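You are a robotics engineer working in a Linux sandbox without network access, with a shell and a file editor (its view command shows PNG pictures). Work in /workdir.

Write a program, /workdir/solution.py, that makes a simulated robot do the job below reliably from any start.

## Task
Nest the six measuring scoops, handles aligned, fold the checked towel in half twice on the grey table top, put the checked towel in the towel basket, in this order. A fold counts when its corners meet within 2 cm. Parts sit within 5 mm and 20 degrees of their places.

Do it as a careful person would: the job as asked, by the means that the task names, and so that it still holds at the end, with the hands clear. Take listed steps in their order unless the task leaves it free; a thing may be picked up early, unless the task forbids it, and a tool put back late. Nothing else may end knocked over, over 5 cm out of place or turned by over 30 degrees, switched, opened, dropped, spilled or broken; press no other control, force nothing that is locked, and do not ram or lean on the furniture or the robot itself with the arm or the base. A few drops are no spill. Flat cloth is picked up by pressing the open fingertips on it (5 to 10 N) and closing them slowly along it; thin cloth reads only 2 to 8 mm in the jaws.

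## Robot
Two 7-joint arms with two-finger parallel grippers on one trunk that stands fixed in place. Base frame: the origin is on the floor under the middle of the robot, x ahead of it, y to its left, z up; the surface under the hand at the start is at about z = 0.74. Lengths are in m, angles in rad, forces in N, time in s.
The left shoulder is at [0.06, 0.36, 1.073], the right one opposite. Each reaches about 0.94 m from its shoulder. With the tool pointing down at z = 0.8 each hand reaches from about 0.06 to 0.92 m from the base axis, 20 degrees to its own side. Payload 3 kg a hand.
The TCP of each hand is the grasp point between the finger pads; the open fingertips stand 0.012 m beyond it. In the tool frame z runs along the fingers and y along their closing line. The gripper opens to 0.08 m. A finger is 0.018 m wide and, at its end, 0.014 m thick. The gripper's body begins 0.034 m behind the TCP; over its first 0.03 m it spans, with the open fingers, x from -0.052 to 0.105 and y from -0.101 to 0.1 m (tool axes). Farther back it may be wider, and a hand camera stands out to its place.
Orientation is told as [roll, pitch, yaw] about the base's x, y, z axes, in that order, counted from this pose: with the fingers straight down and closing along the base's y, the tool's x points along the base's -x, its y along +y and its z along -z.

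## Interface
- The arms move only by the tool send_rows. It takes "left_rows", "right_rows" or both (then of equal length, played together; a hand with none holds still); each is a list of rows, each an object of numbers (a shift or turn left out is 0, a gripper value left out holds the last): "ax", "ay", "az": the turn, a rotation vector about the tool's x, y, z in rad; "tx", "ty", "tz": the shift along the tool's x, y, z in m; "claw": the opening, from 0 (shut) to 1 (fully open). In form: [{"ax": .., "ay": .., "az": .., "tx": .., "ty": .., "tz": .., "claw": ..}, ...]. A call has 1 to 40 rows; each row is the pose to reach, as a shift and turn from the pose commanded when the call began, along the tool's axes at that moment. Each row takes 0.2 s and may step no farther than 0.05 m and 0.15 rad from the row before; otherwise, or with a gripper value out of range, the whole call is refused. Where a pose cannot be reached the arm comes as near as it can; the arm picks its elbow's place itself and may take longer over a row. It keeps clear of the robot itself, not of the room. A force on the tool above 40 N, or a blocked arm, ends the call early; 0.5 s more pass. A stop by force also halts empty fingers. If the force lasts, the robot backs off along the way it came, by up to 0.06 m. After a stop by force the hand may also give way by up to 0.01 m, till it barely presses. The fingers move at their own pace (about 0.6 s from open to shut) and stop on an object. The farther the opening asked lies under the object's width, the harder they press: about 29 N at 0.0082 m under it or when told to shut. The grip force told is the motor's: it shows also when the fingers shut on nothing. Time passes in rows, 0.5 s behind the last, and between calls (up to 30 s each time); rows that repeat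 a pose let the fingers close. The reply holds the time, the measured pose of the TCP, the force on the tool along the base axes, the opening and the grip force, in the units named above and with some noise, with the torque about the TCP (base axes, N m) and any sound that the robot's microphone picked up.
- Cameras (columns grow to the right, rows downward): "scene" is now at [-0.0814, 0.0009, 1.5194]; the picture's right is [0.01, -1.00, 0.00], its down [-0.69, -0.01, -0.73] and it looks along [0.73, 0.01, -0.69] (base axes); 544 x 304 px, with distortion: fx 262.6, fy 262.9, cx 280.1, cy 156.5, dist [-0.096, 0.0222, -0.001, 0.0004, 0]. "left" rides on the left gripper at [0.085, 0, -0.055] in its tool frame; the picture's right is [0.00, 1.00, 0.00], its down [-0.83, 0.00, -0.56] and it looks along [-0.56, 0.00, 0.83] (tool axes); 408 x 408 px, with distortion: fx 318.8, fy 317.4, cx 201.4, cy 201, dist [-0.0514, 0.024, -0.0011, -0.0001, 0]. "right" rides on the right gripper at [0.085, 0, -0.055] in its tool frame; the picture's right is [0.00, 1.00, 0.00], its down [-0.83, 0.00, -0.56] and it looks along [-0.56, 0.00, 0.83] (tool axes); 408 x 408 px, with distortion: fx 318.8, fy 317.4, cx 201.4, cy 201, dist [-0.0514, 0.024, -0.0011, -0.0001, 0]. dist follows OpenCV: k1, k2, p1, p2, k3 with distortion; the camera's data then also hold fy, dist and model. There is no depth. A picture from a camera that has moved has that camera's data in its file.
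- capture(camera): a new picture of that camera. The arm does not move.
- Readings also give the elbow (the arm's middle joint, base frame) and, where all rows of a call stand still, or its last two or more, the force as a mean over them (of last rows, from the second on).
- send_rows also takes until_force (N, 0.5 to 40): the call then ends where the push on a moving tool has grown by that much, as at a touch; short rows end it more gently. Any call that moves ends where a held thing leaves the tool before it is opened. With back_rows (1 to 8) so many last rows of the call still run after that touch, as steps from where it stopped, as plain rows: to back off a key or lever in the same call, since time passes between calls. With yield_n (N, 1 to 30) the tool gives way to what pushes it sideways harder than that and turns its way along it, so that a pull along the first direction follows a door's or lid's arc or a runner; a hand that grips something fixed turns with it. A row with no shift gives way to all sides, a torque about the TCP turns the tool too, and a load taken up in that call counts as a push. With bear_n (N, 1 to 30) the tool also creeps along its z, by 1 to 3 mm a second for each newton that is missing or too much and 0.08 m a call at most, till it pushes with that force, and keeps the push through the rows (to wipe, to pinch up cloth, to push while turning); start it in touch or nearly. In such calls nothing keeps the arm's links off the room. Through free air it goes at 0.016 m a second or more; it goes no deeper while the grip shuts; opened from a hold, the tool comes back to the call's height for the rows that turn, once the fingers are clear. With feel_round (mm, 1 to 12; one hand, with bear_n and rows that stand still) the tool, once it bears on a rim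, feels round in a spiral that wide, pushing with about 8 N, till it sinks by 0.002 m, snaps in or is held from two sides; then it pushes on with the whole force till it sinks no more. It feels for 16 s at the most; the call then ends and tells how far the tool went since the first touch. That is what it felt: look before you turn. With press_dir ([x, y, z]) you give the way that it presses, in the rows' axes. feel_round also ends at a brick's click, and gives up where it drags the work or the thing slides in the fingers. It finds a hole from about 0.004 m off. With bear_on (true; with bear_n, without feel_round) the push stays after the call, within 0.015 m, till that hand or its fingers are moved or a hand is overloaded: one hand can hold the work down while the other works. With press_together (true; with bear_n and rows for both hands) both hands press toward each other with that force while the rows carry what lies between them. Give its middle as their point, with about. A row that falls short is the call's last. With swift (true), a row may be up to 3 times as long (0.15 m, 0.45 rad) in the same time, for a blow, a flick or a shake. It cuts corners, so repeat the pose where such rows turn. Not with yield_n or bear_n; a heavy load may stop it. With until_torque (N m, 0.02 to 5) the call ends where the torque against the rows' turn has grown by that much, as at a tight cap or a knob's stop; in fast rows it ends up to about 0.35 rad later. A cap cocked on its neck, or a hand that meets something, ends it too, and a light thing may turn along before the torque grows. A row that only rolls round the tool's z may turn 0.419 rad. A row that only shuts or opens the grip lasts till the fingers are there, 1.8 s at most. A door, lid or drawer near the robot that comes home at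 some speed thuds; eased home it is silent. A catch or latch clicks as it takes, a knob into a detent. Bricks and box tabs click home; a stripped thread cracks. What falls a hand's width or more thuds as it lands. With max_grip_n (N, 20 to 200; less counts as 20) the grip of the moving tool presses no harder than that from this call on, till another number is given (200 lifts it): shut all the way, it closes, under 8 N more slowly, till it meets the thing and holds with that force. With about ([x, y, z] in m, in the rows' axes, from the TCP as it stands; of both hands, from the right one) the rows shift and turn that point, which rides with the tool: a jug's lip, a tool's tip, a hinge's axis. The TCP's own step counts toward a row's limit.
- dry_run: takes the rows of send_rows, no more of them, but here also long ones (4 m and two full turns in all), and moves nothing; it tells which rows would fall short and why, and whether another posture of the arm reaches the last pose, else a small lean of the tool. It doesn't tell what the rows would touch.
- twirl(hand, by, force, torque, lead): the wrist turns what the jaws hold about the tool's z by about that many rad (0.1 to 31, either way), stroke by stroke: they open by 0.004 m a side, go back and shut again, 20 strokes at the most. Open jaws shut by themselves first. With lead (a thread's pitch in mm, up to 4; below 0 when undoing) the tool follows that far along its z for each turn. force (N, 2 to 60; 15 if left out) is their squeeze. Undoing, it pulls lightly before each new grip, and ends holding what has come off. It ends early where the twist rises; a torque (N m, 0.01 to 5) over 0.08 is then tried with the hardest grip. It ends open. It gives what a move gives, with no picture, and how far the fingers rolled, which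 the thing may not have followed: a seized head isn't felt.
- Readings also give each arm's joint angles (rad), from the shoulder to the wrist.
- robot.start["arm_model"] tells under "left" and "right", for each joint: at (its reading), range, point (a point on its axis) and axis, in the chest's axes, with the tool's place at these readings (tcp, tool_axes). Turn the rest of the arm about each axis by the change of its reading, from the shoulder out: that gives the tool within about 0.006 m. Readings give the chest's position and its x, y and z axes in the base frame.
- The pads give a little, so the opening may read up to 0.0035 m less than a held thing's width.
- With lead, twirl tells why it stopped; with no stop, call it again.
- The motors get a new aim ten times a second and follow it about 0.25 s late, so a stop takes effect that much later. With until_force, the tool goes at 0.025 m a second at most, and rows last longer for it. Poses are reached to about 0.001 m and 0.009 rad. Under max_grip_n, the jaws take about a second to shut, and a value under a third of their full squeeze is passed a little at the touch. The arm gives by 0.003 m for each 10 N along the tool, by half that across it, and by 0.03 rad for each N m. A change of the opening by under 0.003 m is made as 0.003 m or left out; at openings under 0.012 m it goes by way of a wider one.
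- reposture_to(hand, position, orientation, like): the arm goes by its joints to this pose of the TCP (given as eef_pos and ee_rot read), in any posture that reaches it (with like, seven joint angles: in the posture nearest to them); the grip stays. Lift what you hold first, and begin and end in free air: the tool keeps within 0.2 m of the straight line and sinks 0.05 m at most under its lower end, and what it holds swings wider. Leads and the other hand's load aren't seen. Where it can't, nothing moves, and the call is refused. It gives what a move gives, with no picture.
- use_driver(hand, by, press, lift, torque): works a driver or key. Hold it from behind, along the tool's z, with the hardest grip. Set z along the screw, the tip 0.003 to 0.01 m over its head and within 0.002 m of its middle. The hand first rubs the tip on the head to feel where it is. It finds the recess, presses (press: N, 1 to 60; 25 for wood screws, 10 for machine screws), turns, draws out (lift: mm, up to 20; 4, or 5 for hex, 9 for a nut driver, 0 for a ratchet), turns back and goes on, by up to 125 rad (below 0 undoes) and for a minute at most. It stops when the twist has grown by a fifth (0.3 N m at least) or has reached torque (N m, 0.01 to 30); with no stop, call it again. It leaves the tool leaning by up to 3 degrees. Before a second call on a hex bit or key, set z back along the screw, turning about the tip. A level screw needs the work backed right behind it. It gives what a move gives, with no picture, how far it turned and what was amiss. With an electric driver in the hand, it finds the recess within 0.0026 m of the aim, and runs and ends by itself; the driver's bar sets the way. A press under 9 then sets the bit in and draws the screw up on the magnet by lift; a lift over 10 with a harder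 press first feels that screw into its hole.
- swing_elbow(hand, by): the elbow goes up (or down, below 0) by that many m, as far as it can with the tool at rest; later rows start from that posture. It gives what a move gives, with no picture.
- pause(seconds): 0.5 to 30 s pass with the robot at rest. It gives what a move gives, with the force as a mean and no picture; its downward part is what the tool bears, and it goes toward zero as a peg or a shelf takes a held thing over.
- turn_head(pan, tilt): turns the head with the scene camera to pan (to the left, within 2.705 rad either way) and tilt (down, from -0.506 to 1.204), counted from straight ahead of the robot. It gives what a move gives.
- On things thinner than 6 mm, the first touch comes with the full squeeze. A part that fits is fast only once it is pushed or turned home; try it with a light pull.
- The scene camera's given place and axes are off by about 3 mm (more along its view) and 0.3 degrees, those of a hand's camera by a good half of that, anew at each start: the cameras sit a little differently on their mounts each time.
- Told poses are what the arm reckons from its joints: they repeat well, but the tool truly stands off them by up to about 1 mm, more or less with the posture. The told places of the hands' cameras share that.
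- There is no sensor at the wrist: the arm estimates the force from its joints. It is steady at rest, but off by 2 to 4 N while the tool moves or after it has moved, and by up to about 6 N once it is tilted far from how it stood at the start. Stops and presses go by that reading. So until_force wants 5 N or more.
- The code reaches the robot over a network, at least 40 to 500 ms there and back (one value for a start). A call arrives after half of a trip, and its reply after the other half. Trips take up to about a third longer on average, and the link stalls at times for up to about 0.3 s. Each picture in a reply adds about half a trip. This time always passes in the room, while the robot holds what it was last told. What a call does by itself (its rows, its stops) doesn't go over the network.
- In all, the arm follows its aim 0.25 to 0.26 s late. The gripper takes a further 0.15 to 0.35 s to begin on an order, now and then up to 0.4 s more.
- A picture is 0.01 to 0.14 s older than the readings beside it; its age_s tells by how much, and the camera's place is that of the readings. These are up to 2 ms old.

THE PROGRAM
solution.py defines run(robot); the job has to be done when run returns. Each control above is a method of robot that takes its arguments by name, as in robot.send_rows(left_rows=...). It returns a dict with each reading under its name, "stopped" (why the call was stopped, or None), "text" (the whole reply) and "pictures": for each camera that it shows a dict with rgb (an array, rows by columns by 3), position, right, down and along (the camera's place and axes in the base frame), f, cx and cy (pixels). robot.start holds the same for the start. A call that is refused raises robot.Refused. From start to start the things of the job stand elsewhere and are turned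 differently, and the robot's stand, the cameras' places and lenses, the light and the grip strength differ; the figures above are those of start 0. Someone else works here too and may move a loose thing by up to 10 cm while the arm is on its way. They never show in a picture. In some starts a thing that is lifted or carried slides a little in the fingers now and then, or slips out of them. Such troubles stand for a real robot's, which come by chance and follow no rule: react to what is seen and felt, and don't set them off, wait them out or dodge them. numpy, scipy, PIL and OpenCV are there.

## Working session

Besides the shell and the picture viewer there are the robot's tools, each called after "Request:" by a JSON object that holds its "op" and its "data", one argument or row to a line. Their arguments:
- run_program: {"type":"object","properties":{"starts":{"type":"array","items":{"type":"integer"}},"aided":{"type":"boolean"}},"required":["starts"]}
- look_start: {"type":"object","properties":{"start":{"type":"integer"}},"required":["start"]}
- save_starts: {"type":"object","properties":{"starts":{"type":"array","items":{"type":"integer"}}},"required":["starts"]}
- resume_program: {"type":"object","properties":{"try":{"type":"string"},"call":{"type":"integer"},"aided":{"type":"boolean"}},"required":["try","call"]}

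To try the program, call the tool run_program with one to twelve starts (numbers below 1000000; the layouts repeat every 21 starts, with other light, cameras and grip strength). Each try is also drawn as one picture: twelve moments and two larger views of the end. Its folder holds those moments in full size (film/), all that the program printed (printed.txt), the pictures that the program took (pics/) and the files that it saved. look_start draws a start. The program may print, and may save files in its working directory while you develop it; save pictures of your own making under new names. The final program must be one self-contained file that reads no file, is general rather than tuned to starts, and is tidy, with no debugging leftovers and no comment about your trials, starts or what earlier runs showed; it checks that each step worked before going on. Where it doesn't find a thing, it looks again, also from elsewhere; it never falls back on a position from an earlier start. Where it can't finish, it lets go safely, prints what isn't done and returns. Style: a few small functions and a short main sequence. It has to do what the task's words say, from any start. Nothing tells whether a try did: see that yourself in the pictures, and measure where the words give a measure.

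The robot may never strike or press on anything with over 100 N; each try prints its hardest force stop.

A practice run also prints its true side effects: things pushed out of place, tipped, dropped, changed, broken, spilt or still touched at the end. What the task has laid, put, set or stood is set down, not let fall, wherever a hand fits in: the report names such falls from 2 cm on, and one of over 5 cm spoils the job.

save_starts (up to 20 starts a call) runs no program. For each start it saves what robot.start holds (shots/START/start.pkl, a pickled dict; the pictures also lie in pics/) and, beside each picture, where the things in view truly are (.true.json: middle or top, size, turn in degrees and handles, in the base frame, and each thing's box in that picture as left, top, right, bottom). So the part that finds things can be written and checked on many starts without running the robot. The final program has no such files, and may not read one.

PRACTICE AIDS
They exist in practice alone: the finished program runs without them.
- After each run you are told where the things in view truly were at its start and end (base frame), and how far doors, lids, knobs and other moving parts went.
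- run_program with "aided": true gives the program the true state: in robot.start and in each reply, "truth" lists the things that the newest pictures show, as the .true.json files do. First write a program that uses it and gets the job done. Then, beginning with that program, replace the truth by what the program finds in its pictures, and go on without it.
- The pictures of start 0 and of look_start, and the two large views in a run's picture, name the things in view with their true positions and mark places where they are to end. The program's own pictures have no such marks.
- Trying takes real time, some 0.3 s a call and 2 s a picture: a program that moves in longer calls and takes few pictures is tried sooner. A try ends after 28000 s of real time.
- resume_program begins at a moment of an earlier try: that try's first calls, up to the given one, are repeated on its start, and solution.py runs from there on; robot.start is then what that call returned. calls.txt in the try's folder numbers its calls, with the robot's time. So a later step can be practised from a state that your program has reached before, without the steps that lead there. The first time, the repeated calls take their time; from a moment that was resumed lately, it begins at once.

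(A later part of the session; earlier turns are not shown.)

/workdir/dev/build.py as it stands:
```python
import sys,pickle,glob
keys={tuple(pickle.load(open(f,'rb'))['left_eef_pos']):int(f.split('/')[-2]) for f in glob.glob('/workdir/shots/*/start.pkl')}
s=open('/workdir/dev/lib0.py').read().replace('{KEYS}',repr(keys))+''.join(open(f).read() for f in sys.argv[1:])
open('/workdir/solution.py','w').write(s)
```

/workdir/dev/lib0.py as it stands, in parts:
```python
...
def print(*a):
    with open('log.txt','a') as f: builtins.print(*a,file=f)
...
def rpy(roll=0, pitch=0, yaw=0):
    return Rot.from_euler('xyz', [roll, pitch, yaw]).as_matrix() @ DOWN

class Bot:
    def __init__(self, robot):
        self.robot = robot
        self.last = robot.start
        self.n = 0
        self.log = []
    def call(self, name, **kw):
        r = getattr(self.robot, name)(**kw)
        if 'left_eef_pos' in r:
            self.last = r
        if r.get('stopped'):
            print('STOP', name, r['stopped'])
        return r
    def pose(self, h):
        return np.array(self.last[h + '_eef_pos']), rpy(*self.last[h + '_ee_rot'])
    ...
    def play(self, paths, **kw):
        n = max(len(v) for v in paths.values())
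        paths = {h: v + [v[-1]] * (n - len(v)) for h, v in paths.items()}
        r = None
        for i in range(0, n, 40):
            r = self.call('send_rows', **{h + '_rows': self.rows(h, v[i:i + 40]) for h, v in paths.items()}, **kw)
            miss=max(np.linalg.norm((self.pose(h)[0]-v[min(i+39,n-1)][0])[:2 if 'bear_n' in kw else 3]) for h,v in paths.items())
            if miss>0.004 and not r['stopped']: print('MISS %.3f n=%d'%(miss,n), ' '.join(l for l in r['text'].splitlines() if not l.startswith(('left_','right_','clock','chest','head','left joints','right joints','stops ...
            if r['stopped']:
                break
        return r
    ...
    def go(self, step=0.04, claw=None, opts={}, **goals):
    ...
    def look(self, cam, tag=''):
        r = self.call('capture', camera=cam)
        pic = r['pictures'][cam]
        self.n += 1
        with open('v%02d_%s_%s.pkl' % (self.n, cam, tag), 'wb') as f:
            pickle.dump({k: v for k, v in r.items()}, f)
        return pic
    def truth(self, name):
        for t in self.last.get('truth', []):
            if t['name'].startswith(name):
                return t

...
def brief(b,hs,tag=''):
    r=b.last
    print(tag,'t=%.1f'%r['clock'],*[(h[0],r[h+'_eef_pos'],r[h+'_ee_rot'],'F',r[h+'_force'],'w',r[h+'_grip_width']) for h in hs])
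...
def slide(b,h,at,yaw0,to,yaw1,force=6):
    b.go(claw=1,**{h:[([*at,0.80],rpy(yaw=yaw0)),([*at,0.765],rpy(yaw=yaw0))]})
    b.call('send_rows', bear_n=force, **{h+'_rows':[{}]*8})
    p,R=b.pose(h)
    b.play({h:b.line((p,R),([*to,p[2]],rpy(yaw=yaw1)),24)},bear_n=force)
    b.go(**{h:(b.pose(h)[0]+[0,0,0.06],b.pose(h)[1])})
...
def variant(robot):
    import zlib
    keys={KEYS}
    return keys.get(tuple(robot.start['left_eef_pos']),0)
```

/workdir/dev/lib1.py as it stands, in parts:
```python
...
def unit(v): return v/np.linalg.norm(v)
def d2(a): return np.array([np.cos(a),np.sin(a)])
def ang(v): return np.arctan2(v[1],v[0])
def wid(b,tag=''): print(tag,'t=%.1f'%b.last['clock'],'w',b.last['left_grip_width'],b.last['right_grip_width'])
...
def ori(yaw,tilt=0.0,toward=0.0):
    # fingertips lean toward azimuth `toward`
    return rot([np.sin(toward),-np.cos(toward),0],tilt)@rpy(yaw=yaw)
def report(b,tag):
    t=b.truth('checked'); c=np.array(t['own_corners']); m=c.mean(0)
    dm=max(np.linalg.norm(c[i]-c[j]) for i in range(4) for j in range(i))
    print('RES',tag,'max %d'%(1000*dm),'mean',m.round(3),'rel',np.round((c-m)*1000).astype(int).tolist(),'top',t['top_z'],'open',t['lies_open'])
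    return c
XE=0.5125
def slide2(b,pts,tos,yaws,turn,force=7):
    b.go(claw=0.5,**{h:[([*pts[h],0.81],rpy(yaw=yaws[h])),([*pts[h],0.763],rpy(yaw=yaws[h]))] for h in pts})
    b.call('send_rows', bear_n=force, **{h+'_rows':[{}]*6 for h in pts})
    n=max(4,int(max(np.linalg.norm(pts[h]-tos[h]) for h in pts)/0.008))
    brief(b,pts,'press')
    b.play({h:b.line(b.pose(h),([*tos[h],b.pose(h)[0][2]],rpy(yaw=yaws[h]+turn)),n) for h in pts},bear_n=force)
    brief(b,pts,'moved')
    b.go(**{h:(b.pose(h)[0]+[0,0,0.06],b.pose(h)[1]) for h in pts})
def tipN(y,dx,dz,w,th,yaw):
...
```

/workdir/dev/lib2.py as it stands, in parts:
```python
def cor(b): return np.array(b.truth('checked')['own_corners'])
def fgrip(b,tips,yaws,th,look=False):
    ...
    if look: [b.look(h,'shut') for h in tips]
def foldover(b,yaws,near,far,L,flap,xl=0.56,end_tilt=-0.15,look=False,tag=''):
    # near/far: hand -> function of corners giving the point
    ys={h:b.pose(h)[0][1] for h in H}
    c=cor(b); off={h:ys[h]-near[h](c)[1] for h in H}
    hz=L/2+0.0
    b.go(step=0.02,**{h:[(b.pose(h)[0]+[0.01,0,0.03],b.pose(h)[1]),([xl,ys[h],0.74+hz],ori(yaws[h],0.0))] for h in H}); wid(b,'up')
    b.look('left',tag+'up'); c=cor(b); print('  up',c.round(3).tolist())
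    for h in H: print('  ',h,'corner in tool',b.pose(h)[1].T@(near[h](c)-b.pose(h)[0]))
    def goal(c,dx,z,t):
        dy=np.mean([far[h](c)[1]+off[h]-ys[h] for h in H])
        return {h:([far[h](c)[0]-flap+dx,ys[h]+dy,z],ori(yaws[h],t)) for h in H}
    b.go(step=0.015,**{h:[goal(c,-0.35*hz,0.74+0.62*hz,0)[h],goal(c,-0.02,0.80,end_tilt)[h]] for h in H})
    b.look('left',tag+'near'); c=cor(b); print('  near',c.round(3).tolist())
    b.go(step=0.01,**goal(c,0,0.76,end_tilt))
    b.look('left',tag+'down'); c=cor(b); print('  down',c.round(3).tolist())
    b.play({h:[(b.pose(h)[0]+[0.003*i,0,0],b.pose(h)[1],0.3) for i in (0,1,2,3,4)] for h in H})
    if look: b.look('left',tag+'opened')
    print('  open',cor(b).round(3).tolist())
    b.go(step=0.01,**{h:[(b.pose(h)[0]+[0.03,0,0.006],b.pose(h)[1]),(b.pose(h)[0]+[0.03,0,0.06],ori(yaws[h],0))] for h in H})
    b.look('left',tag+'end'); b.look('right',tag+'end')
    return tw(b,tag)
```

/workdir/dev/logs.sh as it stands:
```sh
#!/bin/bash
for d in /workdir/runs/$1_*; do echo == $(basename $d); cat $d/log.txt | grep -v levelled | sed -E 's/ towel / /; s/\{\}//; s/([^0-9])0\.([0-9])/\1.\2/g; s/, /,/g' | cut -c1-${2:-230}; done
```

View /workdir/dev/m.png

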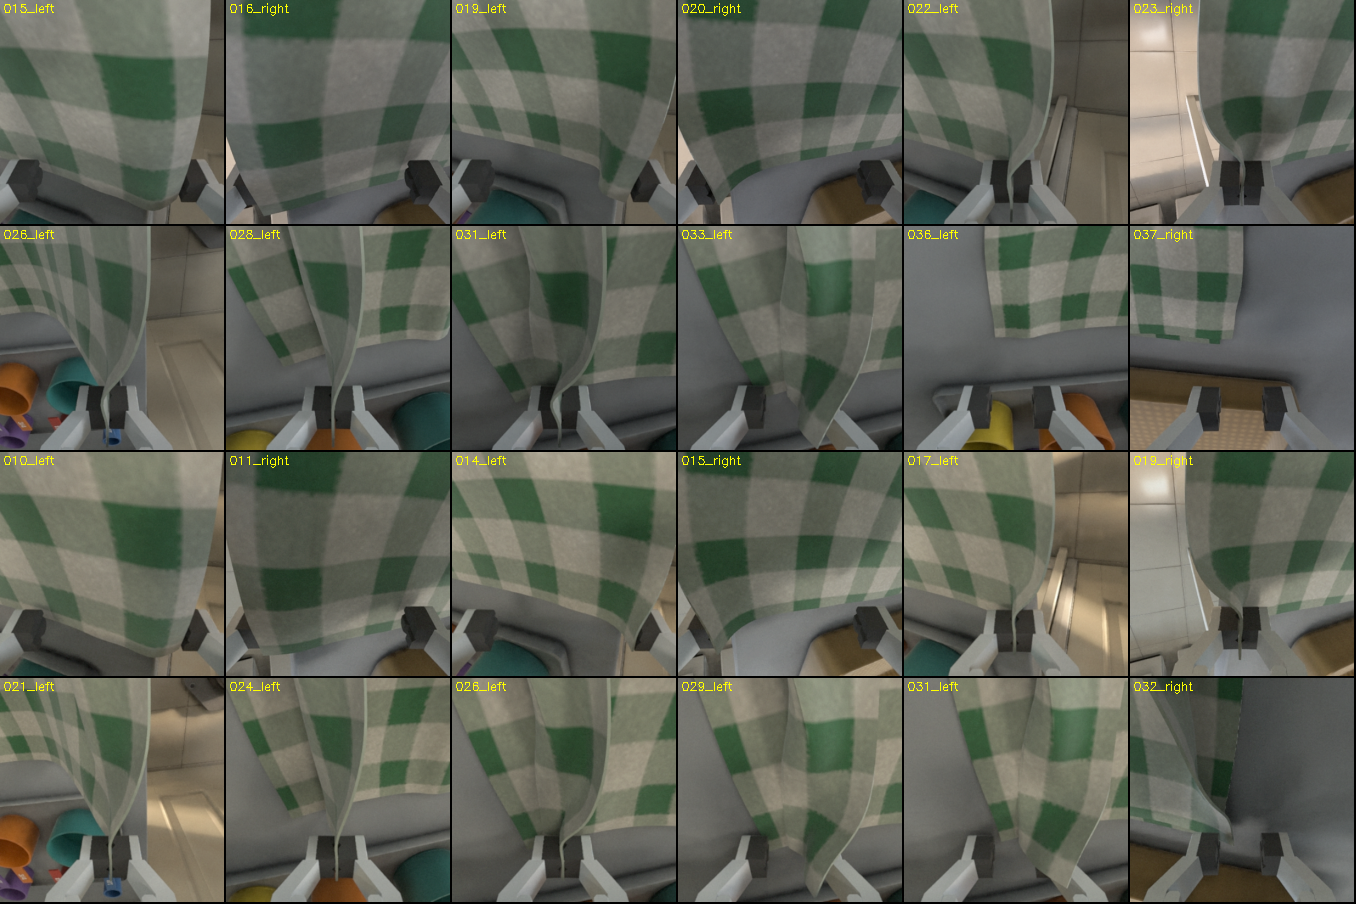

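```bash
cd /workdir && python3 - <<'E'
s=open('/workdir/dev/lib2.py').read()
s=s[:s.index('def foldover')]+'''
def mm(c): return np.round(np.array(c)*1000).astype(int).tolist()
def foldover(b,yaws,near,far,L,hz,xf,wide,back=0.017,side=0.010,end_tilt=-0.35,tag=''):
    sg={'left':1,'right':-1}
    ys={h:b.pose(h)[0][1]+sg[h]*wide for h in H}
    x0=xf-L+0.02
    dz=0.07; xp=0.53-np.sqrt(max(0,(0.53-x0)**2-0.06**2))
    b.go(step=0.02,**{h:[(b.pose(h)[0]+[0,0,0.025],b.pose(h)[1]),([xp,ys[h],0.74+dz],ori(yaws[h],0.0))] for h in H}); wid(b,'up')
    brief(b,H,'pulled')
    b.look('left',tag+'up'); c=cor(b); print('  up',mm(c))
    for h in H: print('  ',h,'corner in tool',mm(b.pose(h)[1].T@(near[h](c)-b.pose(h)[0])))
    def goal(c,dx,z,t):
        dy=np.mean([far[h](c)[1]-ys[h] for h in H]); out={}
        for h in H:
            R=ori(yaws[h],t); out[h]=(np.array([far[h](c)[0]-back+dx,ys[h]+dy,0.74+z])-0.012*R[:,2],R)
        return out
    r=L/2-back
    b.go(step=0.015,**{h:[goal(c,-1.1*r,hz*r,0)[h],goal(c,-0.55*r,0.9*hz*r,end_tilt/2)[h],goal(c,-0.02,0.045,end_tilt)[h]] for h in H})
    b.look('left',tag+'near'); c=cor(b); print('  near',mm(c))
    b.go(step=0.008,**goal(c,0,0.012,end_tilt))
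    b.look('left',tag+'down'); b.look('right',tag+'down'); c=cor(b); print('  down',mm(c))
    b.play({h:[(b.pose(h)[0]+[0.002*i,0,0],b.pose(h)[1],0.2) for i in (0,1,2,3)] for h in H})
    print('  open',mm(cor(b)))
    b.go(step=0.008,**{h:[(b.pose(h)[0]+[0.03,0,0.015],ori(yaws[h],end_tilt/2)),(b.pose(h)[0]+[0.02,0,0.06],ori(yaws[h],0))] for h in H})
    b.look('left',tag+'end'); b.look('right',tag+'end')
    c=cor(b); print('  end',mm(c),b.truth('checked')['top_z'])
    return c
'''
open('/workdir/dev/lib2.py','w').write(s)
s=open('/workdir/dev/lib1.py').read()
s=s.replace("    brief(b,pts,'press')\n","").replace("    brief(b,pts,'moved')\n","")
open('/workdir/dev/lib1.py','w').write(s)
s=open('/workdir/dev/lib0.py').read()
s=s.replace("miss>0.004","miss>0.007")
open('/workdir/dev/lib0.py','w').write(s)
E
cat > dev/e13.py <<'E'
def run(robot):
    b = Bot(robot)
    k=variant(robot)
    hz,wide={0:(0.8,0.006),2:(0.65,0.006),7:(0.8,0.010),6:(0.5,0.010)}[k]
    over=0.013; th=0.36
    print('VARIANT',hz,wide)
    yt=b.truth('grey')['top'][1]
    Y={'left':1.45,'right':-1.45}
    for it in range(2):
        c=cor(b)[:,:2]
        if it and abs(c[:2,0]-(XE-over)).max()<0.003: break
        u=unit(c[0]-c[1]); n=np.array([u[1],-u[0]]); a=ang(n); L=np.linalg.norm(c[0]-c[1])
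        pts={'left':c[0]-0.04*u+0.075*n,'right':c[1]+0.04*u+0.075*n}
        tos={'left':np.array([XE-over+0.075,yt+0.01+L/2-0.04]),'right':np.array([XE-over+0.075,yt+0.01-L/2+0.04])}
        slide2(b,pts,tos,{h:0.9*Y[h]+a for h in H},-a)
        b.look('left','slid'); print('slid',mm(cor(b)))
    c=cor(b)
    fgrip(b,{'left':(c[0,0],c[0,1]-0.015),'right':(c[1,0],c[1,1]+0.015)},Y,th)
    c=foldover(b,Y,{'left':lambda c:c[0],'right':lambda c:c[1]},{'left':lambda c:c[3],'right':lambda c:c[2]},0.316,hz,0.705,wide,tag='f1')
    print('RES1',mm(c[0]-c[3]),mm(c[1]-c[2]))
    # turn clockwise
    c=c[:,:2]; A=(c[0]+c[3])/2; B=(c[1]+c[2])/2; u=unit(A-B); n=np.array([u[1],-u[0]]); a=ang(n)
    M=(A+B)/2-0.07*n
    b.go(left=([0.55,yt+0.33,0.95],rpy(yaw=0)),right=([*M,0.86],rpy(yaw=0)),claw=1)
    b.go(right=([*M,0.84],rpy(yaw=1.57+a)))
    slide(b,'right',M,1.57+a,np.array([0.76,yt]),0.0,force=7)
    b.look('right','turned'); print('turned',mm(cor(b)))
    yc=np.clip(0,yt-0.07,yt+0.07)
    for it in range(3):
        c=cor(b)[:,:2]; A=(c[0]+c[3])/2; B=(c[1]+c[2])/2; u=unit(A-B); v=np.array([-u[1],u[0]]); a=ang(u)
        if it and abs(c[2,0]-(XE-over))<0.003 and abs(a)<0.03: break
        P=c[2]+0.12*u+0.076*v
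        slide(b,'right',P,a,np.array([XE-over+0.12,yc]),0.0,force=7)
        b.look('right','slid2'); print('slid2',mm(cor(b)))
    c=cor(b); Y={'left':-1.57,'right':1.57}
    y0=(c[1,1]+c[2,1])/2
    b.go(left=([0.52,y0+0.25,0.88],rpy(yaw=-1.57)),right=([0.52,y0-0.05,0.88],rpy(yaw=1.57)))
    fgrip(b,{'left':(c[2,0],y0+0.135),'right':(c[2,0],y0+0.015)},Y,th,look=True)
    farp=lambda c:(c[0]+c[3])/2
    c=foldover(b,Y,{'left':lambda c:c[1],'right':lambda c:c[2]},{'left':lambda c:farp(c)+[0,0.15,0],'right':farp},0.423,hz,0.745,0.002,end_tilt=-0.25,tag='f2')
    report(b,'f2')
    b.go(left=([0.55,yt+0.33,0.95],rpy(yaw=-1.57)),right=([0.64,yc-0.07,0.95],rpy(yaw=1.57)),claw=1)
    b.look('right','end')
E
python3 dev/build.py dev/lib1.py dev/lib2.py dev/e13.py
```

```text
(no output)
```

Request:
{"op": "run_program", "data": {
  "starts": [0,2,6,7],
  "aided": true
}}

```text
start 0: the program ran to its end; ended at 97 s after 61 calls; force stops 0; side effects: none; picture: runs/022_start0/film.png
truly, at the start (base frame, m): orange measuring scoop middle [0.735, 0.281, 0.769], turned 90.0 degrees; yellow measuring scoop middle [0.835, 0.276, 0.769], turned 90.0 degrees; purple measuring scoop middle [0.785, 0.358, 0.769], turned -90.0 degrees; red measuring scoop middle [0.677, 0.362, 0.769], turned -90.0 degrees; blue measuring scoop middle [0.589, 0.373, 0.768], turned -90.0 degrees; checked towel middle [0.725, -0.074, 0.741], its own corners [[0.55, 0.135, 0.741], [0.577, -0.287, 0.741], [0.893, -0.277, 0.741], [0.866, 0.145, 0.742]], 100% lying open; grey table top top [0.78, -0.06, 0.74], turned -90.0 degrees; towel basket top [0.723, -0.44, 0.744], turned -90.0 degrees; teal measuring scoop middle [0.625, 0.285, 0.769], turned 90.0 degrees; door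 lever middle [0.389, 0.622, 1.021], turned to -0.0 degrees (shut 0.0, open 40.0); draining tray middle [0.723, 0.315, 0.747], turned -90.0 degrees
truly, at the end (base frame, m): orange measuring scoop middle [0.735, 0.281, 0.769], turned 90.0 degrees; yellow measuring scoop middle [0.835, 0.276, 0.769], turned 90.0 degrees; purple measuring scoop middle [0.785, 0.358, 0.769], turned -90.0 degrees; red measuring scoop middle [0.677, 0.362, 0.769], turned -90.0 degrees; blue measuring scoop middle [0.589, 0.373, 0.768], turned -90.0 degrees; checked towel middle [0.612, -0.008, 0.744], its own corners [[0.711, -0.098, 0.741], [0.711, -0.083, 0.745], [0.711, -0.079, 0.747], [0.714, -0.075, 0.741]], 26% lying open; grey table top top [0.78, -0.06, 0.74], turned -90.0 degrees; towel basket top [0.723, -0.44, 0.744], turned -90.0 degrees; teal measuring scoop middle [0.625, 0.285, 0.769], turned 90.0 degrees; draining tray middle [0.723, 0.315, 0.747], turned -90.0 degrees; towel basket middle [0.723, -0.44, 0.76], turned -90.0 degrees
truly, parts that move: door lever turns from 0 (shut) to 40 (open) degrees: -0 at the start, -0 to -0 on the way, -0 at the end

start 2: the program ran to its end; ended at 105 s after 56 calls; force stops 0; side effects: panel door leaf is still touched; pressed on panel door leaf with the arm or base; picture: runs/022_start2/film.png
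truly, at the start (base frame, m): orange measuring scoop middle [0.735, 0.231, 0.769], turned 90.0 degrees; yellow measuring scoop middle [0.835, 0.226, 0.769], turned 90.0 degrees; purple measuring scoop middle [0.785, 0.308, 0.769], turned -90.0 degrees; red measuring scoop middle [0.677, 0.312, 0.769], turned -90.0 degrees; blue measuring scoop middle [0.589, 0.323, 0.768], turned -90.0 degrees; checked towel middle [0.782, -0.121, 0.741], its own corners [[0.616, 0.095, 0.741], [0.626, -0.328, 0.741], [0.942, -0.331, 0.741], [0.932, 0.092, 0.742]], 100% lying open; grey table top top [0.78, -0.11, 0.74], turned -90.0 degrees; towel basket top [0.723, -0.49, 0.744], turned -90.0 degrees; teal measuring scoop middle [0.625, 0.235, 0.769], turned 90.0 degrees; draining tray middle [0.723, 0.265, 0.747], turned -90.0 degrees; door lever middle [0.389, 0.572, 1.021], turned to -0.0 degrees (shut 0.0, open 40.0)
truly, at the end (base frame, m): orange measuring scoop middle [0.735, 0.231, 0.769], turned 90.0 degrees; yellow measuring scoop middle [0.835, 0.226, 0.769], turned 90.0 degrees; purple measuring scoop middle [0.785, 0.308, 0.769], turned -90.0 degrees; red measuring scoop middle [0.677, 0.312, 0.769], turned -90.0 degrees; blue measuring scoop middle [0.589, 0.323, 0.768], turned -90.0 degrees; checked towel middle [0.62, -0.056, 0.745], its own corners [[0.725, -0.134, 0.741], [0.72, -0.128, 0.744], [0.72, -0.127, 0.746], [0.723, -0.119, 0.741]], 27% lying open; grey table top top [0.78, -0.11, 0.74], turned -90.0 degrees; towel basket top [0.723, -0.49, 0.744], turned -90.0 degrees; teal measuring scoop middle [0.625, 0.235, 0.769], turned 90.0 degrees; draining tray middle [0.723, 0.265, 0.747], turned -90.0 degrees; towel basket middle [0.723, -0.49, 0.76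], turned -90.0 degrees
truly, parts that move: door lever turns from 0 (shut) to 40 (open) degrees: -0 at the start, -0 to -0 on the way, -0 at the end

start 6: the program ran to its end; ended at 110 s after 56 calls; force stops 0; side effects: panel door leaf is still touched; picture: runs/022_start6/film.png
truly, at the start (base frame, m): orange measuring scoop middle [0.735, 0.331, 0.769], turned 90.0 degrees; yellow measuring scoop middle [0.835, 0.326, 0.769], turned 90.0 degrees; purple measuring scoop middle [0.785, 0.408, 0.769], turned -90.0 degrees; red measuring scoop middle [0.677, 0.412, 0.769], turned -90.0 degrees; blue measuring scoop middle [0.589, 0.423, 0.768], turned -90.0 degrees; checked towel middle [0.699, -0.012, 0.741], its own corners [[0.515, 0.189, 0.741], [0.561, -0.232, 0.741], [0.876, -0.207, 0.741], [0.83, 0.213, 0.742]], 100% lying open; grey table top top [0.78, -0.01, 0.74], turned -90.0 degrees; towel basket top [0.723, -0.39, 0.744], turned -90.0 degrees; door lever middle [0.389, 0.672, 1.021], turned to -0.0 degrees (shut 0.0, open 40.0); teal measuring scoop middle [0.625, 0.335, 0.769], turned 90.0 degrees; draining tray middle [0.723, 0.365, 0.747], turned -90.0 degrees; door middle [0.1, 0.672, 0.999], turned to 0.0 degrees (shut 0.0, open 100.0)
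truly, at the end (base frame, m): orange measuring scoop middle [0.735, 0.331, 0.769], turned 90.0 degrees; yellow measuring scoop middle [0.835, 0.326, 0.769], turned 90.0 degrees; purple measuring scoop middle [0.785, 0.408, 0.769], turned -90.0 degrees; red measuring scoop middle [0.677, 0.412, 0.769], turned -90.0 degrees; blue measuring scoop middle [0.589, 0.423, 0.768], turned -90.0 degrees; checked towel middle [0.622, -0.005, 0.745], its own corners [[0.726, -0.086, 0.741], [0.72, -0.08, 0.745], [0.721, -0.08, 0.746], [0.722, -0.071, 0.741]], 27% lying open; grey table top top [0.78, -0.01, 0.74], turned -90.0 degrees; towel basket top [0.723, -0.39, 0.744], turned -90.0 degrees; teal measuring scoop middle [0.625, 0.335, 0.769], turned 90.0 degrees; draining tray middle [0.723, 0.365, 0.747], turned -90.0 degrees; towel basket middle [0.723, -0.39, 0.76], turned -90.0 degrees
truly, parts that move: door lever turns from 0 (shut) to 40 (open) degrees: -0 at the start, -0 to -0 on the way, -0 at the end; door turns from 0 (shut) to 100 (open) degrees: 0 at the start, 0 to 0 on the way, 0 at the end

start 7: the program ran to its end; ended at 119 s after 66 calls; force stops 0; side effects: none; picture: runs/022_start7/film.png
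truly, at the start (base frame, m): orange measuring scoop middle [0.735, 0.381, 0.769], turned 90.0 degrees; yellow measuring scoop middle [0.835, 0.377, 0.769], turned 90.0 degrees; purple measuring scoop middle [0.785, 0.458, 0.769], turned -90.0 degrees; red measuring scoop middle [0.677, 0.462, 0.769], turned -90.0 degrees; blue measuring scoop middle [0.589, 0.473, 0.768], turned -90.0 degrees; checked towel middle [0.706, 0.058, 0.741], its own corners [[0.524, 0.261, 0.741], [0.566, -0.16, 0.741], [0.881, -0.139, 0.741], [0.839, 0.282, 0.742]], 100% lying open; grey table top top [0.78, 0.04, 0.74], turned -90.0 degrees; towel basket top [0.723, -0.34, 0.744], turned -90.0 degrees; teal measuring scoop middle [0.625, 0.386, 0.769], turned 90.0 degrees; towel basket middle [0.723, -0.34, 0.76], turned -90.0 degrees; door lever middle [0.389, 0.722, 1.021], turned to -0.0 degrees (shut 0.0, open 40.0); draining tray middle [0.723, 0.415, 0.747], turned -90.0 degrees
truly, at the end (base frame, m): orange measuring scoop middle [0.735, 0.381, 0.769], turned 90.0 degrees; yellow measuring scoop middle [0.835, 0.377, 0.769], turned 90.0 degrees; purple measuring scoop middle [0.785, 0.458, 0.769], turned -90.0 degrees; red measuring scoop middle [0.677, 0.462, 0.769], turned -90.0 degrees; blue measuring scoop middle [0.589, 0.473, 0.768], turned -90.0 degrees; checked towel middle [0.61, -0.014, 0.744], its own corners [[0.707, -0.102, 0.741], [0.718, -0.086, 0.744], [0.711, -0.086, 0.746], [0.711, -0.072, 0.741]], 26% lying open; grey table top top [0.78, 0.04, 0.74], turned -90.0 degrees; towel basket top [0.723, -0.34, 0.744], turned -90.0 degrees; teal measuring scoop middle [0.625, 0.386, 0.769], turned 90.0 degrees; draining tray middle [0.723, 0.415, 0.747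], turned -90.0 degrees; towel basket middle [0.723, -0.34, 0.76], turned -90.0 degrees
truly, parts that move: door lever turns from 0 (shut) to 40 (open) degrees: -0 at the start, -0 to -0 on the way, -0 at the end
```

```bash
cd /workdir && dev/logs.sh 022 200
```

```text
== 022_start0
VARIANT .8 .006
slid [[502,160,740],[507,-263,741],[823,-270,741],[818,153,742]]
slid [[501,161,739],[504,-262,741],[821,-270,741],[817,153,742]]
face t=23.1 w .002 .0018
up t=25.1 w .002 .0018
pulled t=25.1 ('l',[.424,.1509,.8071],[.005,-.001,1.445],'F',[.0,-2.6,.1],'w',.002) ('r',[.4247,-.2513,.8108],[-.002,.0,-1.452],'F',[2.1,5.8,1.1],'w',.0018)
  up [[425,157,815],[425,-262,813],[703,-265,741],[692,159,742]]
   left corner in tool [-6,0,-8]
   right corner in tool [-11,-1,-2]
  near [[662,155,804],[671,-264,798],[705,-265,741],[688,157,742]]
  down [[679,154,771],[694,-265,765],[701,-266,741],[697,147,741]]
  open [[691,154,765],[704,-249,762],[701,-265,741],[697,150,741]]
  end [[699,153,742],[709,-256,741],[701,-265,741],[697,151,741]] .758
RES1 [2,2,1] [8,9,0]
turned [[969,-118,741],[567,-160,741],[558,-153,741],[969,-97,742]]
slid2 [[916,-97,741],[510,-86,741],[501,-78,741],[919,-77,742]]
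face t=76.1 w .0032 .0036
up t=79.1 w .0027 .0027
pulled t=79.1 ('l',[.3518,.0551,.8088],[.0,-.002,-1.571],'F',[1.0,-1.1,.6],'w',.0027) ('r',[.3515,-.0679,.808],[.005,.002,1.567],'F',[1.6,3.9,2.4],'w',.0027)
  up [[707,-94,741],[351,-80,807],[350,-74,811],[711,-75,742]]
   left corner in tool [-135,-1,2]
   right corner in tool [6,1,-3]
  near [[708,-94,741],[675,-82,794],[675,-76,799],[711,-75,742]]
  down [[709,-97,748],[694,-82,763],[694,-77,767],[713,-75,742]]
  open [[711,-98,741],[706,-82,759],[706,-78,762],[714,-75,742]]
  end [[711,-98,741],[711,-83,745],[711,-79,747],[714,-75,741]] .761
RES f2 max 23 mean [ .712 -.084  .744] rel [[-1,-14,-3],[-1,1,1],[-1,5,3],[2,9,-3]] top .761 open .26
STOP send_rows stopped in row 6 (left hand): the arm was blocked (forearm on something outside); the commanded pose is now the measured one
== 022_start2
VARIANT .65 .006
slid [[500,110,738],[500,-312,740],[816,-323,741],[816,101,742]]
face t=19.8 w .0025 .0023
up t=22.0 w .0019 .0019
pulled t=22.0 ('l',[.424,.0996,.8077],[.01,-.007,1.457],'F',[1.0,-4.3,-.1],'w',.0019) ('r',[.4234,-.3018,.8086],[-.005,.007,-1.45],'F',[2.8,1.8,-2.8],'w',.0019)
  up [[425,106,815],[424,-310,815],[691,-321,741],[691,102,742]]
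   left corner in tool [-7,0,-7]
   right corner in tool [-8,0,-6]
  near [[660,97,803],[661,-319,802],[698,-323,741],[683,100,742]]
  down [[674,97,770],[688,-320,770],[707,-322,741],[679,99,742]]
  open [[684,95,769],[701,-301,766],[707,-320,741],[680,101,742]]
  end [[693,102,741],[708,-313,744],[707,-320,741],[680,101,741]] .757
RES1 [13,1,0] [1,7,3]
MISS .007 n=2 
turned [[968,-176,741],[555,-185,744],[548,-184,741],[967,-163,741]]
slid2 [[919,-134,741],[506,-118,744],[499,-117,740],[919,-121,741]]
face t=78.4 w .0034 .0036
up t=82.0 w .0027 .0027
pulled t=82.0 ('l',[.3513,.0191,.8094],[.002,-.002,-1.576],'F',[2.3,-5.0,-.4],'w',.0027) ('r',[.3504,-.1042,.8095],[.007,-.005,1.58],'F',[.9,3.3,-2.9],'w',.0027)
  up [[711,-136,741],[350,-118,810],[350,-116,814],[711,-122,741]]
   left corner in tool [-137,-1,0]
   right corner in tool [12,1,-5]
  near [[712,-135,741],[675,-129,798],[676,-127,802],[711,-122,741]]
  down [[723,-133,741],[698,-129,766],[699,-127,771],[721,-118,741]]
  open [[725,-133,741],[712,-126,765],[713,-124,768],[723,-118,741]]
  end [[725,-134,741],[720,-128,744],[720,-127,746],[723,-119,741]] .766
RES f2 max 15 mean [ .722 -.127  .743] rel [[3,-7,-2],[-2,-1,1],[-2,0,3],[1,8,-2]] top .766 open .27
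STOP send_rows stopped in row 5 (left hand): the arm was blocked (upper arm on something outside); the commanded pose is now the measured one
== 022_start6
VARIANT .5 .01
slid [[501,210,739],[499,-212,740],[816,-224,741],[817,200,742]]
face t=19.0 w .0026 .0022
up t=21.2 w .0019 .0019
pulled t=21.2 ('l',[.4247,.202,.8081],[.004,.002,1.447],'F',[1.5,-4.0,-.5],'w',.0019) ('r',[.4244,-.2049,.8089],[-.005,-.001,-1.447],'F',[.3,7.7,-.7],'w',.0019)
  up [[425,210,815],[425,-211,816],[691,-222,741],[689,201,742]]
   left corner in tool [-8,1,-7]
   right corner in tool [-6,0,-7]
  near [[657,201,801],[661,-221,803],[698,-223,741],[681,199,742]]
  down [[672,201,770],[688,-223,770],[709,-224,741],[676,197,741]]
  open [[679,196,765],[709,-211,750],[709,-223,741],[674,198,742]]
  end [[688,201,741],[710,-212,742],[709,-223,741],[674,198,741]] .757
RES1 [14,3,0] [1,11,1]
turned [[972,-73,741],[561,-89,742],[550,-88,741],[969,-59,741]]
slid2 [[926,-81,741],[511,-79,742],[501,-77,741],[924,-67,741]]
face t=82.5 w .0035 .0038
up t=86.6 w .0029 .0027
pulled t=86.6 ('l',[.3511,.0582,.8081],[.002,.0,-1.569],'F',[1.3,-.3,.1],'w',.0029) ('r',[.3508,-.0641,.808],[.006,.0,1.569],'F',[.8,3.1,.3],'w',.0027)
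  up [[720,-86,742],[351,-78,806],[351,-76,812],[717,-72,741]]
   left corner in tool [-136,0,2]
   right corner in tool [12,0,-4]
  near [[722,-86,741],[685,-80,795],[686,-78,800],[718,-72,741]]
  down [[726,-85,742],[705,-79,762],[706,-77,768],[721,-71,741]]
  open [[726,-86,741],[716,-79,757],[717,-78,761],[722,-71,741]]
  end [[726,-86,741],[720,-80,745],[721,-80,746],[722,-71,741]] .765
RES f2 max 15 mean [ .722 -.079  .743] rel [[4,-7,-2],[-2,-1,2],[-1,-1,3],[0,8,-2]] top .765 open .27
STOP send_rows stopped in row 8 (left hand): the arm was blocked (forearm on something outside); the commanded pose is now the measured one
== 022_start7
VARIANT .8 .01
slid [[501,261,738],[500,-162,740],[816,-173,741],[816,251,742]]
face t=17.2 w .002 .002
up t=19.3 w .0019 .0019
pulled t=19.3 ('l',[.423,.2533,.8075],[.009,.002,1.447],'F',[1.8,-8.3,-2.4],'w',.0019) ('r',[.424,-.1538,.8093],[-.004,.009,-1.445],'F',[.1,8.5,.0],'w',.0019)
  up [[424,261,815],[425,-161,816],[690,-169,741],[688,254,742]]
   left corner in tool [-8,0,-8]
   right corner in tool [-7,0,-7]
  near [[658,254,803],[660,-169,802],[696,-171,741],[681,252,742]]
  down [[671,253,770],[686,-171,770],[700,-170,741],[686,241,741]]
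  open [[708,237,750],[694,-164,765],[700,-170,741],[682,243,742]]
  end [[705,239,741],[702,-170,742],[700,-170,741],[682,243,742]] .756
RES1 [23,-4,-1] [2,0,1]
MISS .010 n=24 right hand out of reach,approached as far as the arm can: row 23 (row 23: the arm is stretched; short by .002 m and .035 rad)
turned [[964,-16,741],[555,-55,742],[554,-53,741],[964,13,742]]
slid2 [[917,-70,741],[501,-80,742],[500,-78,740],[919,-42,742]]
slid2 [[918,-70,741],[502,-83,742],[501,-81,741],[920,-42,742]]
slid2 [[919,-71,741],[502,-82,742],[501,-80,741],[920,-43,742]]
face t=95.6 w .0027 .0031
up t=98.8 w .0026 .0027
pulled t=98.8 ('l',[.3508,.055,.8083],[-.007,.005,-1.568],'F',[1.4,-3.3,-1.9],'w',.0026) ('r',[.3505,-.0672,.8067],[.005,.007,1.571],'F',[-.7,2.3,.4],'w',.0027)
  up [[704,-101,741],[351,-80,816],[350,-80,811],[709,-73,742]]
   left corner in tool [-135,0,-8]
   right corner in tool [13,1,-4]
  near [[702,-101,741],[675,-87,803],[673,-87,799],[707,-74,742]]
  down [[707,-102,742],[694,-86,774],[692,-86,770],[711,-72,742]]
  open [[707,-102,741],[706,-82,772],[702,-81,770],[711,-72,741]]
  end [[707,-102,741],[718,-86,744],[711,-86,746],[711,-72,741]] .763
RES f2 max 30 mean [ .712 -.087  .743] rel [[-5,-15,-2],[6,1,1],[-1,1,3],[-1,15,-2]] top .763 open .26
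STOP send_rows stopped in row 10 (left hand): the arm was blocked (forearm on something outside); the commanded pose is now the measured one
```

```bash
cd /workdir && python3 - <<'E'
s=open('/workdir/dev/lib0.py').read()
s=s.replace("""            self.last = r
""","""            self.last = r
            self.k=getattr(self,'k',0)+1
            with open('arm.txt','a') as f: builtins.print('%.1f'%r['clock'],name,*[np.round(r[h+k],2).tolist() for h in ('left','right') for k in ('_eef_pos','_ee_rot','_elbow','_joint angles')],file=f)
""",1)
open('/workdir/dev/lib0.py','w').write(s)
s=open('/workdir/dev/lib2.py').read()
s=s.replace("back=0.017,side=0.010,","back=0.017,side=0.0,").replace("dy=np.mean([far[h](c)[1]-ys[h] for h in H]);","dy=np.mean([far[h](c)[1]-ys[h] for h in H])+side;")
s=s.replace("    brief(b,H,'pulled')\n","").replace("""    for h in H: print('  ',h,'corner in tool',mm(b.pose(h)[1].T@(near[h](c)-b.pose(h)[0])))
""","""    print('  in tool',[mm(b.pose(h)[1].T@(near[h](c)-b.pose(h)[0])) for h in H],'Fy',b.last['left_force'][1]-b.last['right_force'][1])
""").replace("    print('  open',mm(cor(b)))\n","")
s+='''
def fold_both(b,hz1,side,back1,hz2):
    over=0.013; th=0.36
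    yt=b.truth('grey')['top'][1]
    Y={'left':1.45,'right':-1.45}
    for it in range(2):
        c=cor(b)[:,:2]
        if it and abs(c[:2,0]-(XE-over)).max()<0.003: break
        u=unit(c[0]-c[1]); n=np.array([u[1],-u[0]]); a=ang(n); L=np.linalg.norm(c[0]-c[1])
        pts={'left':c[0]-0.04*u+0.075*n,'right':c[1]+0.04*u+0.075*n}
        tos={'left':np.array([XE-over+0.075,yt+0.01+L/2-0.04]),'right':np.array([XE-over+0.075,yt+0.01-L/2+0.04])}
        slide2(b,pts,tos,{h:0.9*Y[h]+a for h in H},-a)
        b.look('left','slid')
    c=cor(b); print('slid',mm(c))
    fgrip(b,{'left':(c[0,0],c[0,1]-0.015),'right':(c[1,0],c[1,1]+0.015)},Y,th)
    c=foldover(b,Y,{'left':lambda c:c[0],'right':lambda c:c[1]},{'left':lambda c:c[3],'right':lambda c:c[2]},0.316,hz1,0.715,0.005,back=back1,side=side,tag='f1')
    print('RES1',mm(c[0]-c[3]),mm(c[1]-c[2]))
    c=c[:,:2]; A=(c[0]+c[3])/2; B=(c[1]+c[2])/2; u=unit(A-B); n=np.array([u[1],-u[0]]); a=ang(n)
    M=(A+B)/2-0.07*n
    b.go(left=([0.55,yt+0.28,0.95],rpy(yaw=0)),right=([*M,0.86],rpy(yaw=0)),claw=1)
    b.go(right=([*M,0.84],rpy(yaw=1.57+a)))
    slide(b,'right',M,1.57+a,np.array([0.74,yt]),0.0,force=7)
    b.look('right','turned')
    yc=np.clip(0,yt-0.07,yt+0.07)
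    for it in range(2):
        c=cor(b)[:,:2]; A=(c[0]+c[3])/2; B=(c[1]+c[2])/2; u=unit(A-B); v=np.array([-u[1],u[0]]); a=ang(u)
        if it and abs(c[2,0]-(XE-over))<0.003 and abs(a)<0.04: break
        P=c[2]+0.12*u+0.076*v
        slide(b,'right',P,a,np.array([XE-over+0.12,yc]),0.0,force=7)
        b.look('right','slid2')
    c=cor(b); Y={'left':-1.57,'right':1.57}; print('slid2',mm(c))
    y0=(c[1,1]+c[2,1])/2
    b.go(left=([0.52,y0+0.22,0.88],rpy(yaw=-1.57)),right=([0.52,y0-0.05,0.88],rpy(yaw=1.57)))
    fgrip(b,{'left':(c[2,0],y0+0.135),'right':(c[2,0],y0+0.015)},Y,th)
    farp=lambda c:(c[0]+c[3])/2
    c=foldover(b,Y,{'left':lambda c:c[1],'right':lambda c:c[2]},{'left':lambda c:farp(c)+[0,0.15,0],'right':farp},0.423,hz2,0.755,0.002,end_tilt=-0.25,tag='f2')
    report(b,'f2')
    b.go(left=([0.60,yc+0.15,0.92],rpy(yaw=-1.57)),right=([0.64,yc-0.08,0.92],rpy(yaw=1.57)),claw=1)
    b.go(left=([0.55,yt+0.26,0.98],rpy(yaw=0)))
    b.look('right','end')
    return yt
def carry(b,yt,phi,L,end,drag):
    h='right'; Y=1.57
    p=b.pose(h)[0]
    b.go(step=0.02,right=[(p+[0,0,0.03],b.pose(h)[1]),([0.54,p[1],0.74+L+0.07],ori(Y))]); wid(b,'lifted')
    b.look('scene','hang'); report(b,'hang')
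    end=np.array([0.723,yt-0.38])+end; d=d2(phi)
    b.go(step=0.02,right=([*(end+(L+drag)*d),0.74+L+0.07],ori(Y+phi)))
    b.call('pause',seconds=1)
    b.go(step=0.015,right=[([*(end+(L+drag)*d),0.744+L+0.005],ori(Y+phi)),([*(end+(0.45*L+drag)*d),0.744+0.62*L],ori(Y+phi,0.1,phi)),([*(end+drag*d),0.744+0.07],ori(Y+phi,0.2,phi)),([*end,0.744+0.026],ori(Y+phi,0.2,phi))])
    b.look('right','laid'); report(b,'laid')
    p,R=b.pose(h)
    b.play({h:[(p-0.002*i*np.r_[d,0],R,0.3) for i in range(4)]})
    b.go(step=0.008,right=[(p+[*(-0.018*d),0.02],R),(p+[*(-0.02*d),0.08],R)])
    b.go(right=([0.70,yt-0.44,0.98],ori(Y)),claw=1)
    b.look('right','final'); report(b,'final')
'''
open('/workdir/dev/lib2.py','w').write(s)
E
cat > dev/e14.py <<'E'
def run(robot):
    b = Bot(robot)
    k=variant(robot)
    hz1,side,back1,hz2,T={0:(0.8,0.010,0.020,0.8,1),2:(0.65,0.010,0.020,0.8,2),7:(0.8,0.007,0.020,0.7,2),6:(0.65,0.007,0.020,0.7,1)}[k]
    print('VARIANT',hz1,side,back1,hz2,T)
    yt=fold_both(b,hz1,side,back1,hz2)
    S=cor(b).mean(0)[:2]
    if T==1:
        M=S+[-0.11,0.076]
        slide(b,'right',M,1.57,np.array([XE-0.014+0.098,M[1]]),1.57,force=7)
        b.look('right','slid3'); report(b,'slid3')
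        fgrip(b,{'right':(XE-0.014,M[1])},{'right':1.57},0.36,look=True)
        report(b,'gripped')
        carry(b,yt,0.0,0.205,np.array([-0.105,0]),0.03)
    else:
        M=S+[-0.10,0.072]; r=np.linalg.norm(S-M); a=ang(S-M)
        turn=-np.pi-a
        b.go(right=([*M,0.86],rpy(yaw=0.9-turn)))
        slide(b,'right',M,0.9-turn,np.array([0.66,yt-0.05]),0.9,force=7)
        b.look('right','turned3'); c=report(b,'turned3'); M=b.pose('right')[0][:2]
        for it in range(2):
            c=cor(b); S=c.mean(0)[:2]; a=ang(M-S)
            to=np.array([XE-0.020+np.linalg.norm(M-S),yt-0.05])
            slide(b,'right',M,1.57+a,to,1.57,force=7); M=to
            b.look('right','slid3'); c=report(b,'slid3')
            if abs(c[:,0].mean()-(XE-0.02))<0.003: break
        fgrip(b,{'right':(c[:,0].min(),c[:,1].mean())},{'right':1.57},0.36,look=True)
        report(b,'gripped')
        carry(b,yt,-0.645,0.245,np.array([-0.095,0.071]),0.025)
E
python3 dev/build.py dev/lib1.py dev/lib2.py dev/e14.py
```

```text
(no output)
```

Request:
{"op": "run_program", "data": {
  "starts": [0,2,6,7],
  "aided": true
}}

```text
start 0: the program ran to its end; ended at 144 s after 78 calls; force stops 0; side effects: none; picture: runs/023_start0/film.png
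truly, at the start (base frame, m): orange measuring scoop middle [0.735, 0.281, 0.769], turned 90.0 degrees; yellow measuring scoop middle [0.835, 0.276, 0.769], turned 90.0 degrees; purple measuring scoop middle [0.785, 0.358, 0.769], turned -90.0 degrees; red measuring scoop middle [0.677, 0.362, 0.769], turned -90.0 degrees; blue measuring scoop middle [0.589, 0.373, 0.768], turned -90.0 degrees; checked towel middle [0.725, -0.074, 0.741], its own corners [[0.55, 0.135, 0.741], [0.577, -0.287, 0.741], [0.893, -0.277, 0.741], [0.866, 0.145, 0.742]], 100% lying open; grey table top top [0.78, -0.06, 0.74], turned -90.0 degrees; towel basket top [0.723, -0.44, 0.744], turned -90.0 degrees; teal measuring scoop middle [0.625, 0.285, 0.769], turned 90.0 degrees; door lever middle [0.389, 0.622, 1.021], turned to -0.0 degrees (shut 0.0, open 40.0); draining tray middle [0.723, 0.315, 0.747], turned -90.0 degrees
truly, at the end (base frame, m): orange measuring scoop middle [0.735, 0.281, 0.769], turned 90.0 degrees; yellow measuring scoop middle [0.835, 0.276, 0.769], turned 90.0 degrees; purple measuring scoop middle [0.785, 0.358, 0.769], turned -90.0 degrees; red measuring scoop middle [0.677, 0.362, 0.769], turned -90.0 degrees; blue measuring scoop middle [0.589, 0.373, 0.768], turned -90.0 degrees; checked towel middle [0.679, -0.444, 0.749], its own corners [[0.8, -0.518, 0.745], [0.776, -0.514, 0.749], [0.782, -0.501, 0.749], [0.775, -0.52, 0.745]], 27% lying open; grey table top top [0.78, -0.06, 0.74], turned -90.0 degrees; towel basket top [0.711, -0.44, 0.744], turned -90.0 degrees; teal measuring scoop middle [0.625, 0.285, 0.769], turned 90.0 degrees; towel basket middle [0.711, -0.44, 0.76], turned -90.0 degrees; draining tray middle [0.723, 0.315, 0.747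], turned -90.0 degrees
truly, parts that move: door lever turns from 0 (shut) to 40 (open) degrees: -0 at the start, -0 to -0 on the way, -0 at the end

start 2: the program ran to its end; ended at 163 s after 79 calls; force stops 0; side effects: none; picture: runs/023_start2/film.png
truly, at the start (base frame, m): orange measuring scoop middle [0.735, 0.231, 0.769], turned 90.0 degrees; yellow measuring scoop middle [0.835, 0.226, 0.769], turned 90.0 degrees; purple measuring scoop middle [0.785, 0.308, 0.769], turned -90.0 degrees; red measuring scoop middle [0.677, 0.312, 0.769], turned -90.0 degrees; blue measuring scoop middle [0.589, 0.323, 0.768], turned -90.0 degrees; checked towel middle [0.782, -0.121, 0.741], its own corners [[0.616, 0.095, 0.741], [0.626, -0.328, 0.741], [0.942, -0.331, 0.741], [0.932, 0.092, 0.742]], 100% lying open; grey table top top [0.78, -0.11, 0.74], turned -90.0 degrees; towel basket top [0.723, -0.49, 0.744], turned -90.0 degrees; teal measuring scoop middle [0.625, 0.235, 0.769], turned 90.0 degrees; draining tray middle [0.723, 0.265, 0.747], turned -90.0 degrees; door lever middle [0.389, 0.572, 1.021], turned to -0.0 degrees (shut 0.0, open 40.0)
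truly, at the end (base frame, m): orange measuring scoop middle [0.735, 0.231, 0.769], turned 90.0 degrees; yellow measuring scoop middle [0.835, 0.226, 0.769], turned 90.0 degrees; purple measuring scoop middle [0.785, 0.308, 0.769], turned -90.0 degrees; red measuring scoop middle [0.677, 0.312, 0.769], turned -90.0 degrees; blue measuring scoop middle [0.589, 0.323, 0.768], turned -90.0 degrees; checked towel middle [0.795, -0.523, 0.762], its own corners [[0.707, -0.47, 0.746], [0.717, -0.478, 0.748], [0.713, -0.488, 0.75], [0.688, -0.504, 0.747]], 20% lying open; grey table top top [0.78, -0.11, 0.74], turned -90.0 degrees; towel basket top [0.723, -0.49, 0.744], turned -90.0 degrees; teal measuring scoop middle [0.625, 0.235, 0.769], turned 90.0 degrees; towel basket middle [0.723, -0.49, 0.76], turned -90.0 degrees; draining tray middle [0.723, 0.265, 0.747], turned -90.0 degrees
truly, parts that move: door lever turns from 0 (shut) to 40 (open) degrees: -0 at the start, -0 to -0 on the way, -0 at the end

start 6: the program ran to its end; ended at 156 s after 73 calls; force stops 0; side effects: panel door leaf is still touched; picture: runs/023_start6/film.png
truly, at the start (base frame, m): orange measuring scoop middle [0.735, 0.331, 0.769], turned 90.0 degrees; yellow measuring scoop middle [0.835, 0.326, 0.769], turned 90.0 degrees; purple measuring scoop middle [0.785, 0.408, 0.769], turned -90.0 degrees; red measuring scoop middle [0.677, 0.412, 0.769], turned -90.0 degrees; blue measuring scoop middle [0.589, 0.423, 0.768], turned -90.0 degrees; checked towel middle [0.699, -0.012, 0.741], its own corners [[0.515, 0.189, 0.741], [0.561, -0.232, 0.741], [0.876, -0.207, 0.741], [0.83, 0.213, 0.742]], 100% lying open; grey table top top [0.78, -0.01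, 0.74], turned -90.0 degrees; towel basket top [0.723, -0.39, 0.744], turned -90.0 degrees; door lever middle [0.389, 0.672, 1.021], turned to -0.0 degrees (shut 0.0, open 40.0); teal measuring scoop middle [0.625, 0.335, 0.769], turned 90.0 degrees; draining tray middle [0.723, 0.365, 0.747], turned -90.0 degrees; door middle [0.1, 0.672, 0.999], turned to 0.0 degrees (shut 0.0, open 100.0)
truly, at the end (base frame, m): orange measuring scoop middle [0.735, 0.331, 0.769], turned 90.0 degrees; yellow measuring scoop middle [0.835, 0.326, 0.769], turned 90.0 degrees; purple measuring scoop middle [0.785, 0.408, 0.769], turned -90.0 degrees; red measuring scoop middle [0.677, 0.412, 0.769], turned -90.0 degrees; blue measuring scoop middle [0.589, 0.423, 0.768], turned -90.0 degrees; checked towel middle [0.727, -0.378, 0.756], its own corners [[0.747, -0.233, 0.765], [0.845, -0.379, 0.782], [0.787, -0.426, 0.747], [0.802, -0.442, 0.745]], 31% lying open; grey table top top [0.78, -0.01, 0.74], turned -90.0 degrees; towel basket top [0.711, -0.39, 0.744], turned -90.0 degrees; teal measuring scoop middle [0.625, 0.335, 0.769], turned 90.0 degrees; towel basket middle [0.711, -0.39, 0.76], turned -90.0 degrees; draining tray middle [0.723, 0.365, 0.747], turned -90.0 degrees
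truly, parts that move: door lever turns from 0 (shut) to 40 (open) degrees: -0 at the start, -0 to -0 on the way, -0 at the end; door turns from 0 (shut) to 100 (open) degrees: 0 at the start, 0 to 0 on the way, 0 at the end

start 7: the program ran to its end; ended at 168 s after 84 calls; force stops 0; side effects: panel door leaf is still touched; picture: runs/023_start7/film.png
truly, at the start (base frame, m): orange measuring scoop middle [0.735, 0.381, 0.769], turned 90.0 degrees; yellow measuring scoop middle [0.835, 0.377, 0.769], turned 90.0 degrees; purple measuring scoop middle [0.785, 0.458, 0.769], turned -90.0 degrees; red measuring scoop middle [0.677, 0.462, 0.769], turned -90.0 degrees; blue measuring scoop middle [0.589, 0.473, 0.768], turned -90.0 degrees; checked towel middle [0.706, 0.058, 0.741], its own corners [[0.524, 0.261, 0.741], [0.566, -0.16, 0.741], [0.881, -0.139, 0.741], [0.839, 0.282, 0.742]], 100% lying open; grey table top top [0.78, 0.04, 0.74], turned -90.0 degrees; towel basket top [0.723, -0.34, 0.744], turned -90.0 degrees; teal measuring scoop middle [0.625, 0.386, 0.769], turned 90.0 degrees; towel basket middle [0.723, -0.34, 0.76], turned -90.0 degrees; door lever middle [0.389, 0.722, 1.021], turned to -0.0 degrees (shut 0.0, open 40.0); draining tray middle [0.723, 0.415, 0.747], turned -90.0 degrees
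truly, at the end (base frame, m): orange measuring scoop middle [0.735, 0.381, 0.769], turned 90.0 degrees; yellow measuring scoop middle [0.835, 0.377, 0.769], turned 90.0 degrees; purple measuring scoop middle [0.785, 0.458, 0.769], turned -90.0 degrees; red measuring scoop middle [0.677, 0.462, 0.769], turned -90.0 degrees; blue measuring scoop middle [0.589, 0.473, 0.768], turned -90.0 degrees; checked towel middle [0.695, -0.322, 0.749], its own corners [[0.596, -0.239, 0.747], [0.602, -0.247, 0.749], [0.602, -0.248, 0.751], [0.602, -0.25, 0.745]], 26% lying open; grey table top top [0.78, 0.04, 0.74], turned -90.0 degrees; towel basket top [0.723, -0.34, 0.744], turned -90.0 degrees; teal measuring scoop middle [0.625, 0.386, 0.769], turned 90.0 degrees; towel basket middle [0.723, -0.34, 0.76], turned -90.0 degrees; draining tray middle [0.723, 0.415, 0.747], turned -90.0 degrees
truly, parts that move: door lever turns from 0 (shut) to 40 (open) degrees: -0 at the start, -0 to -0 on the way, -0 at the end
```

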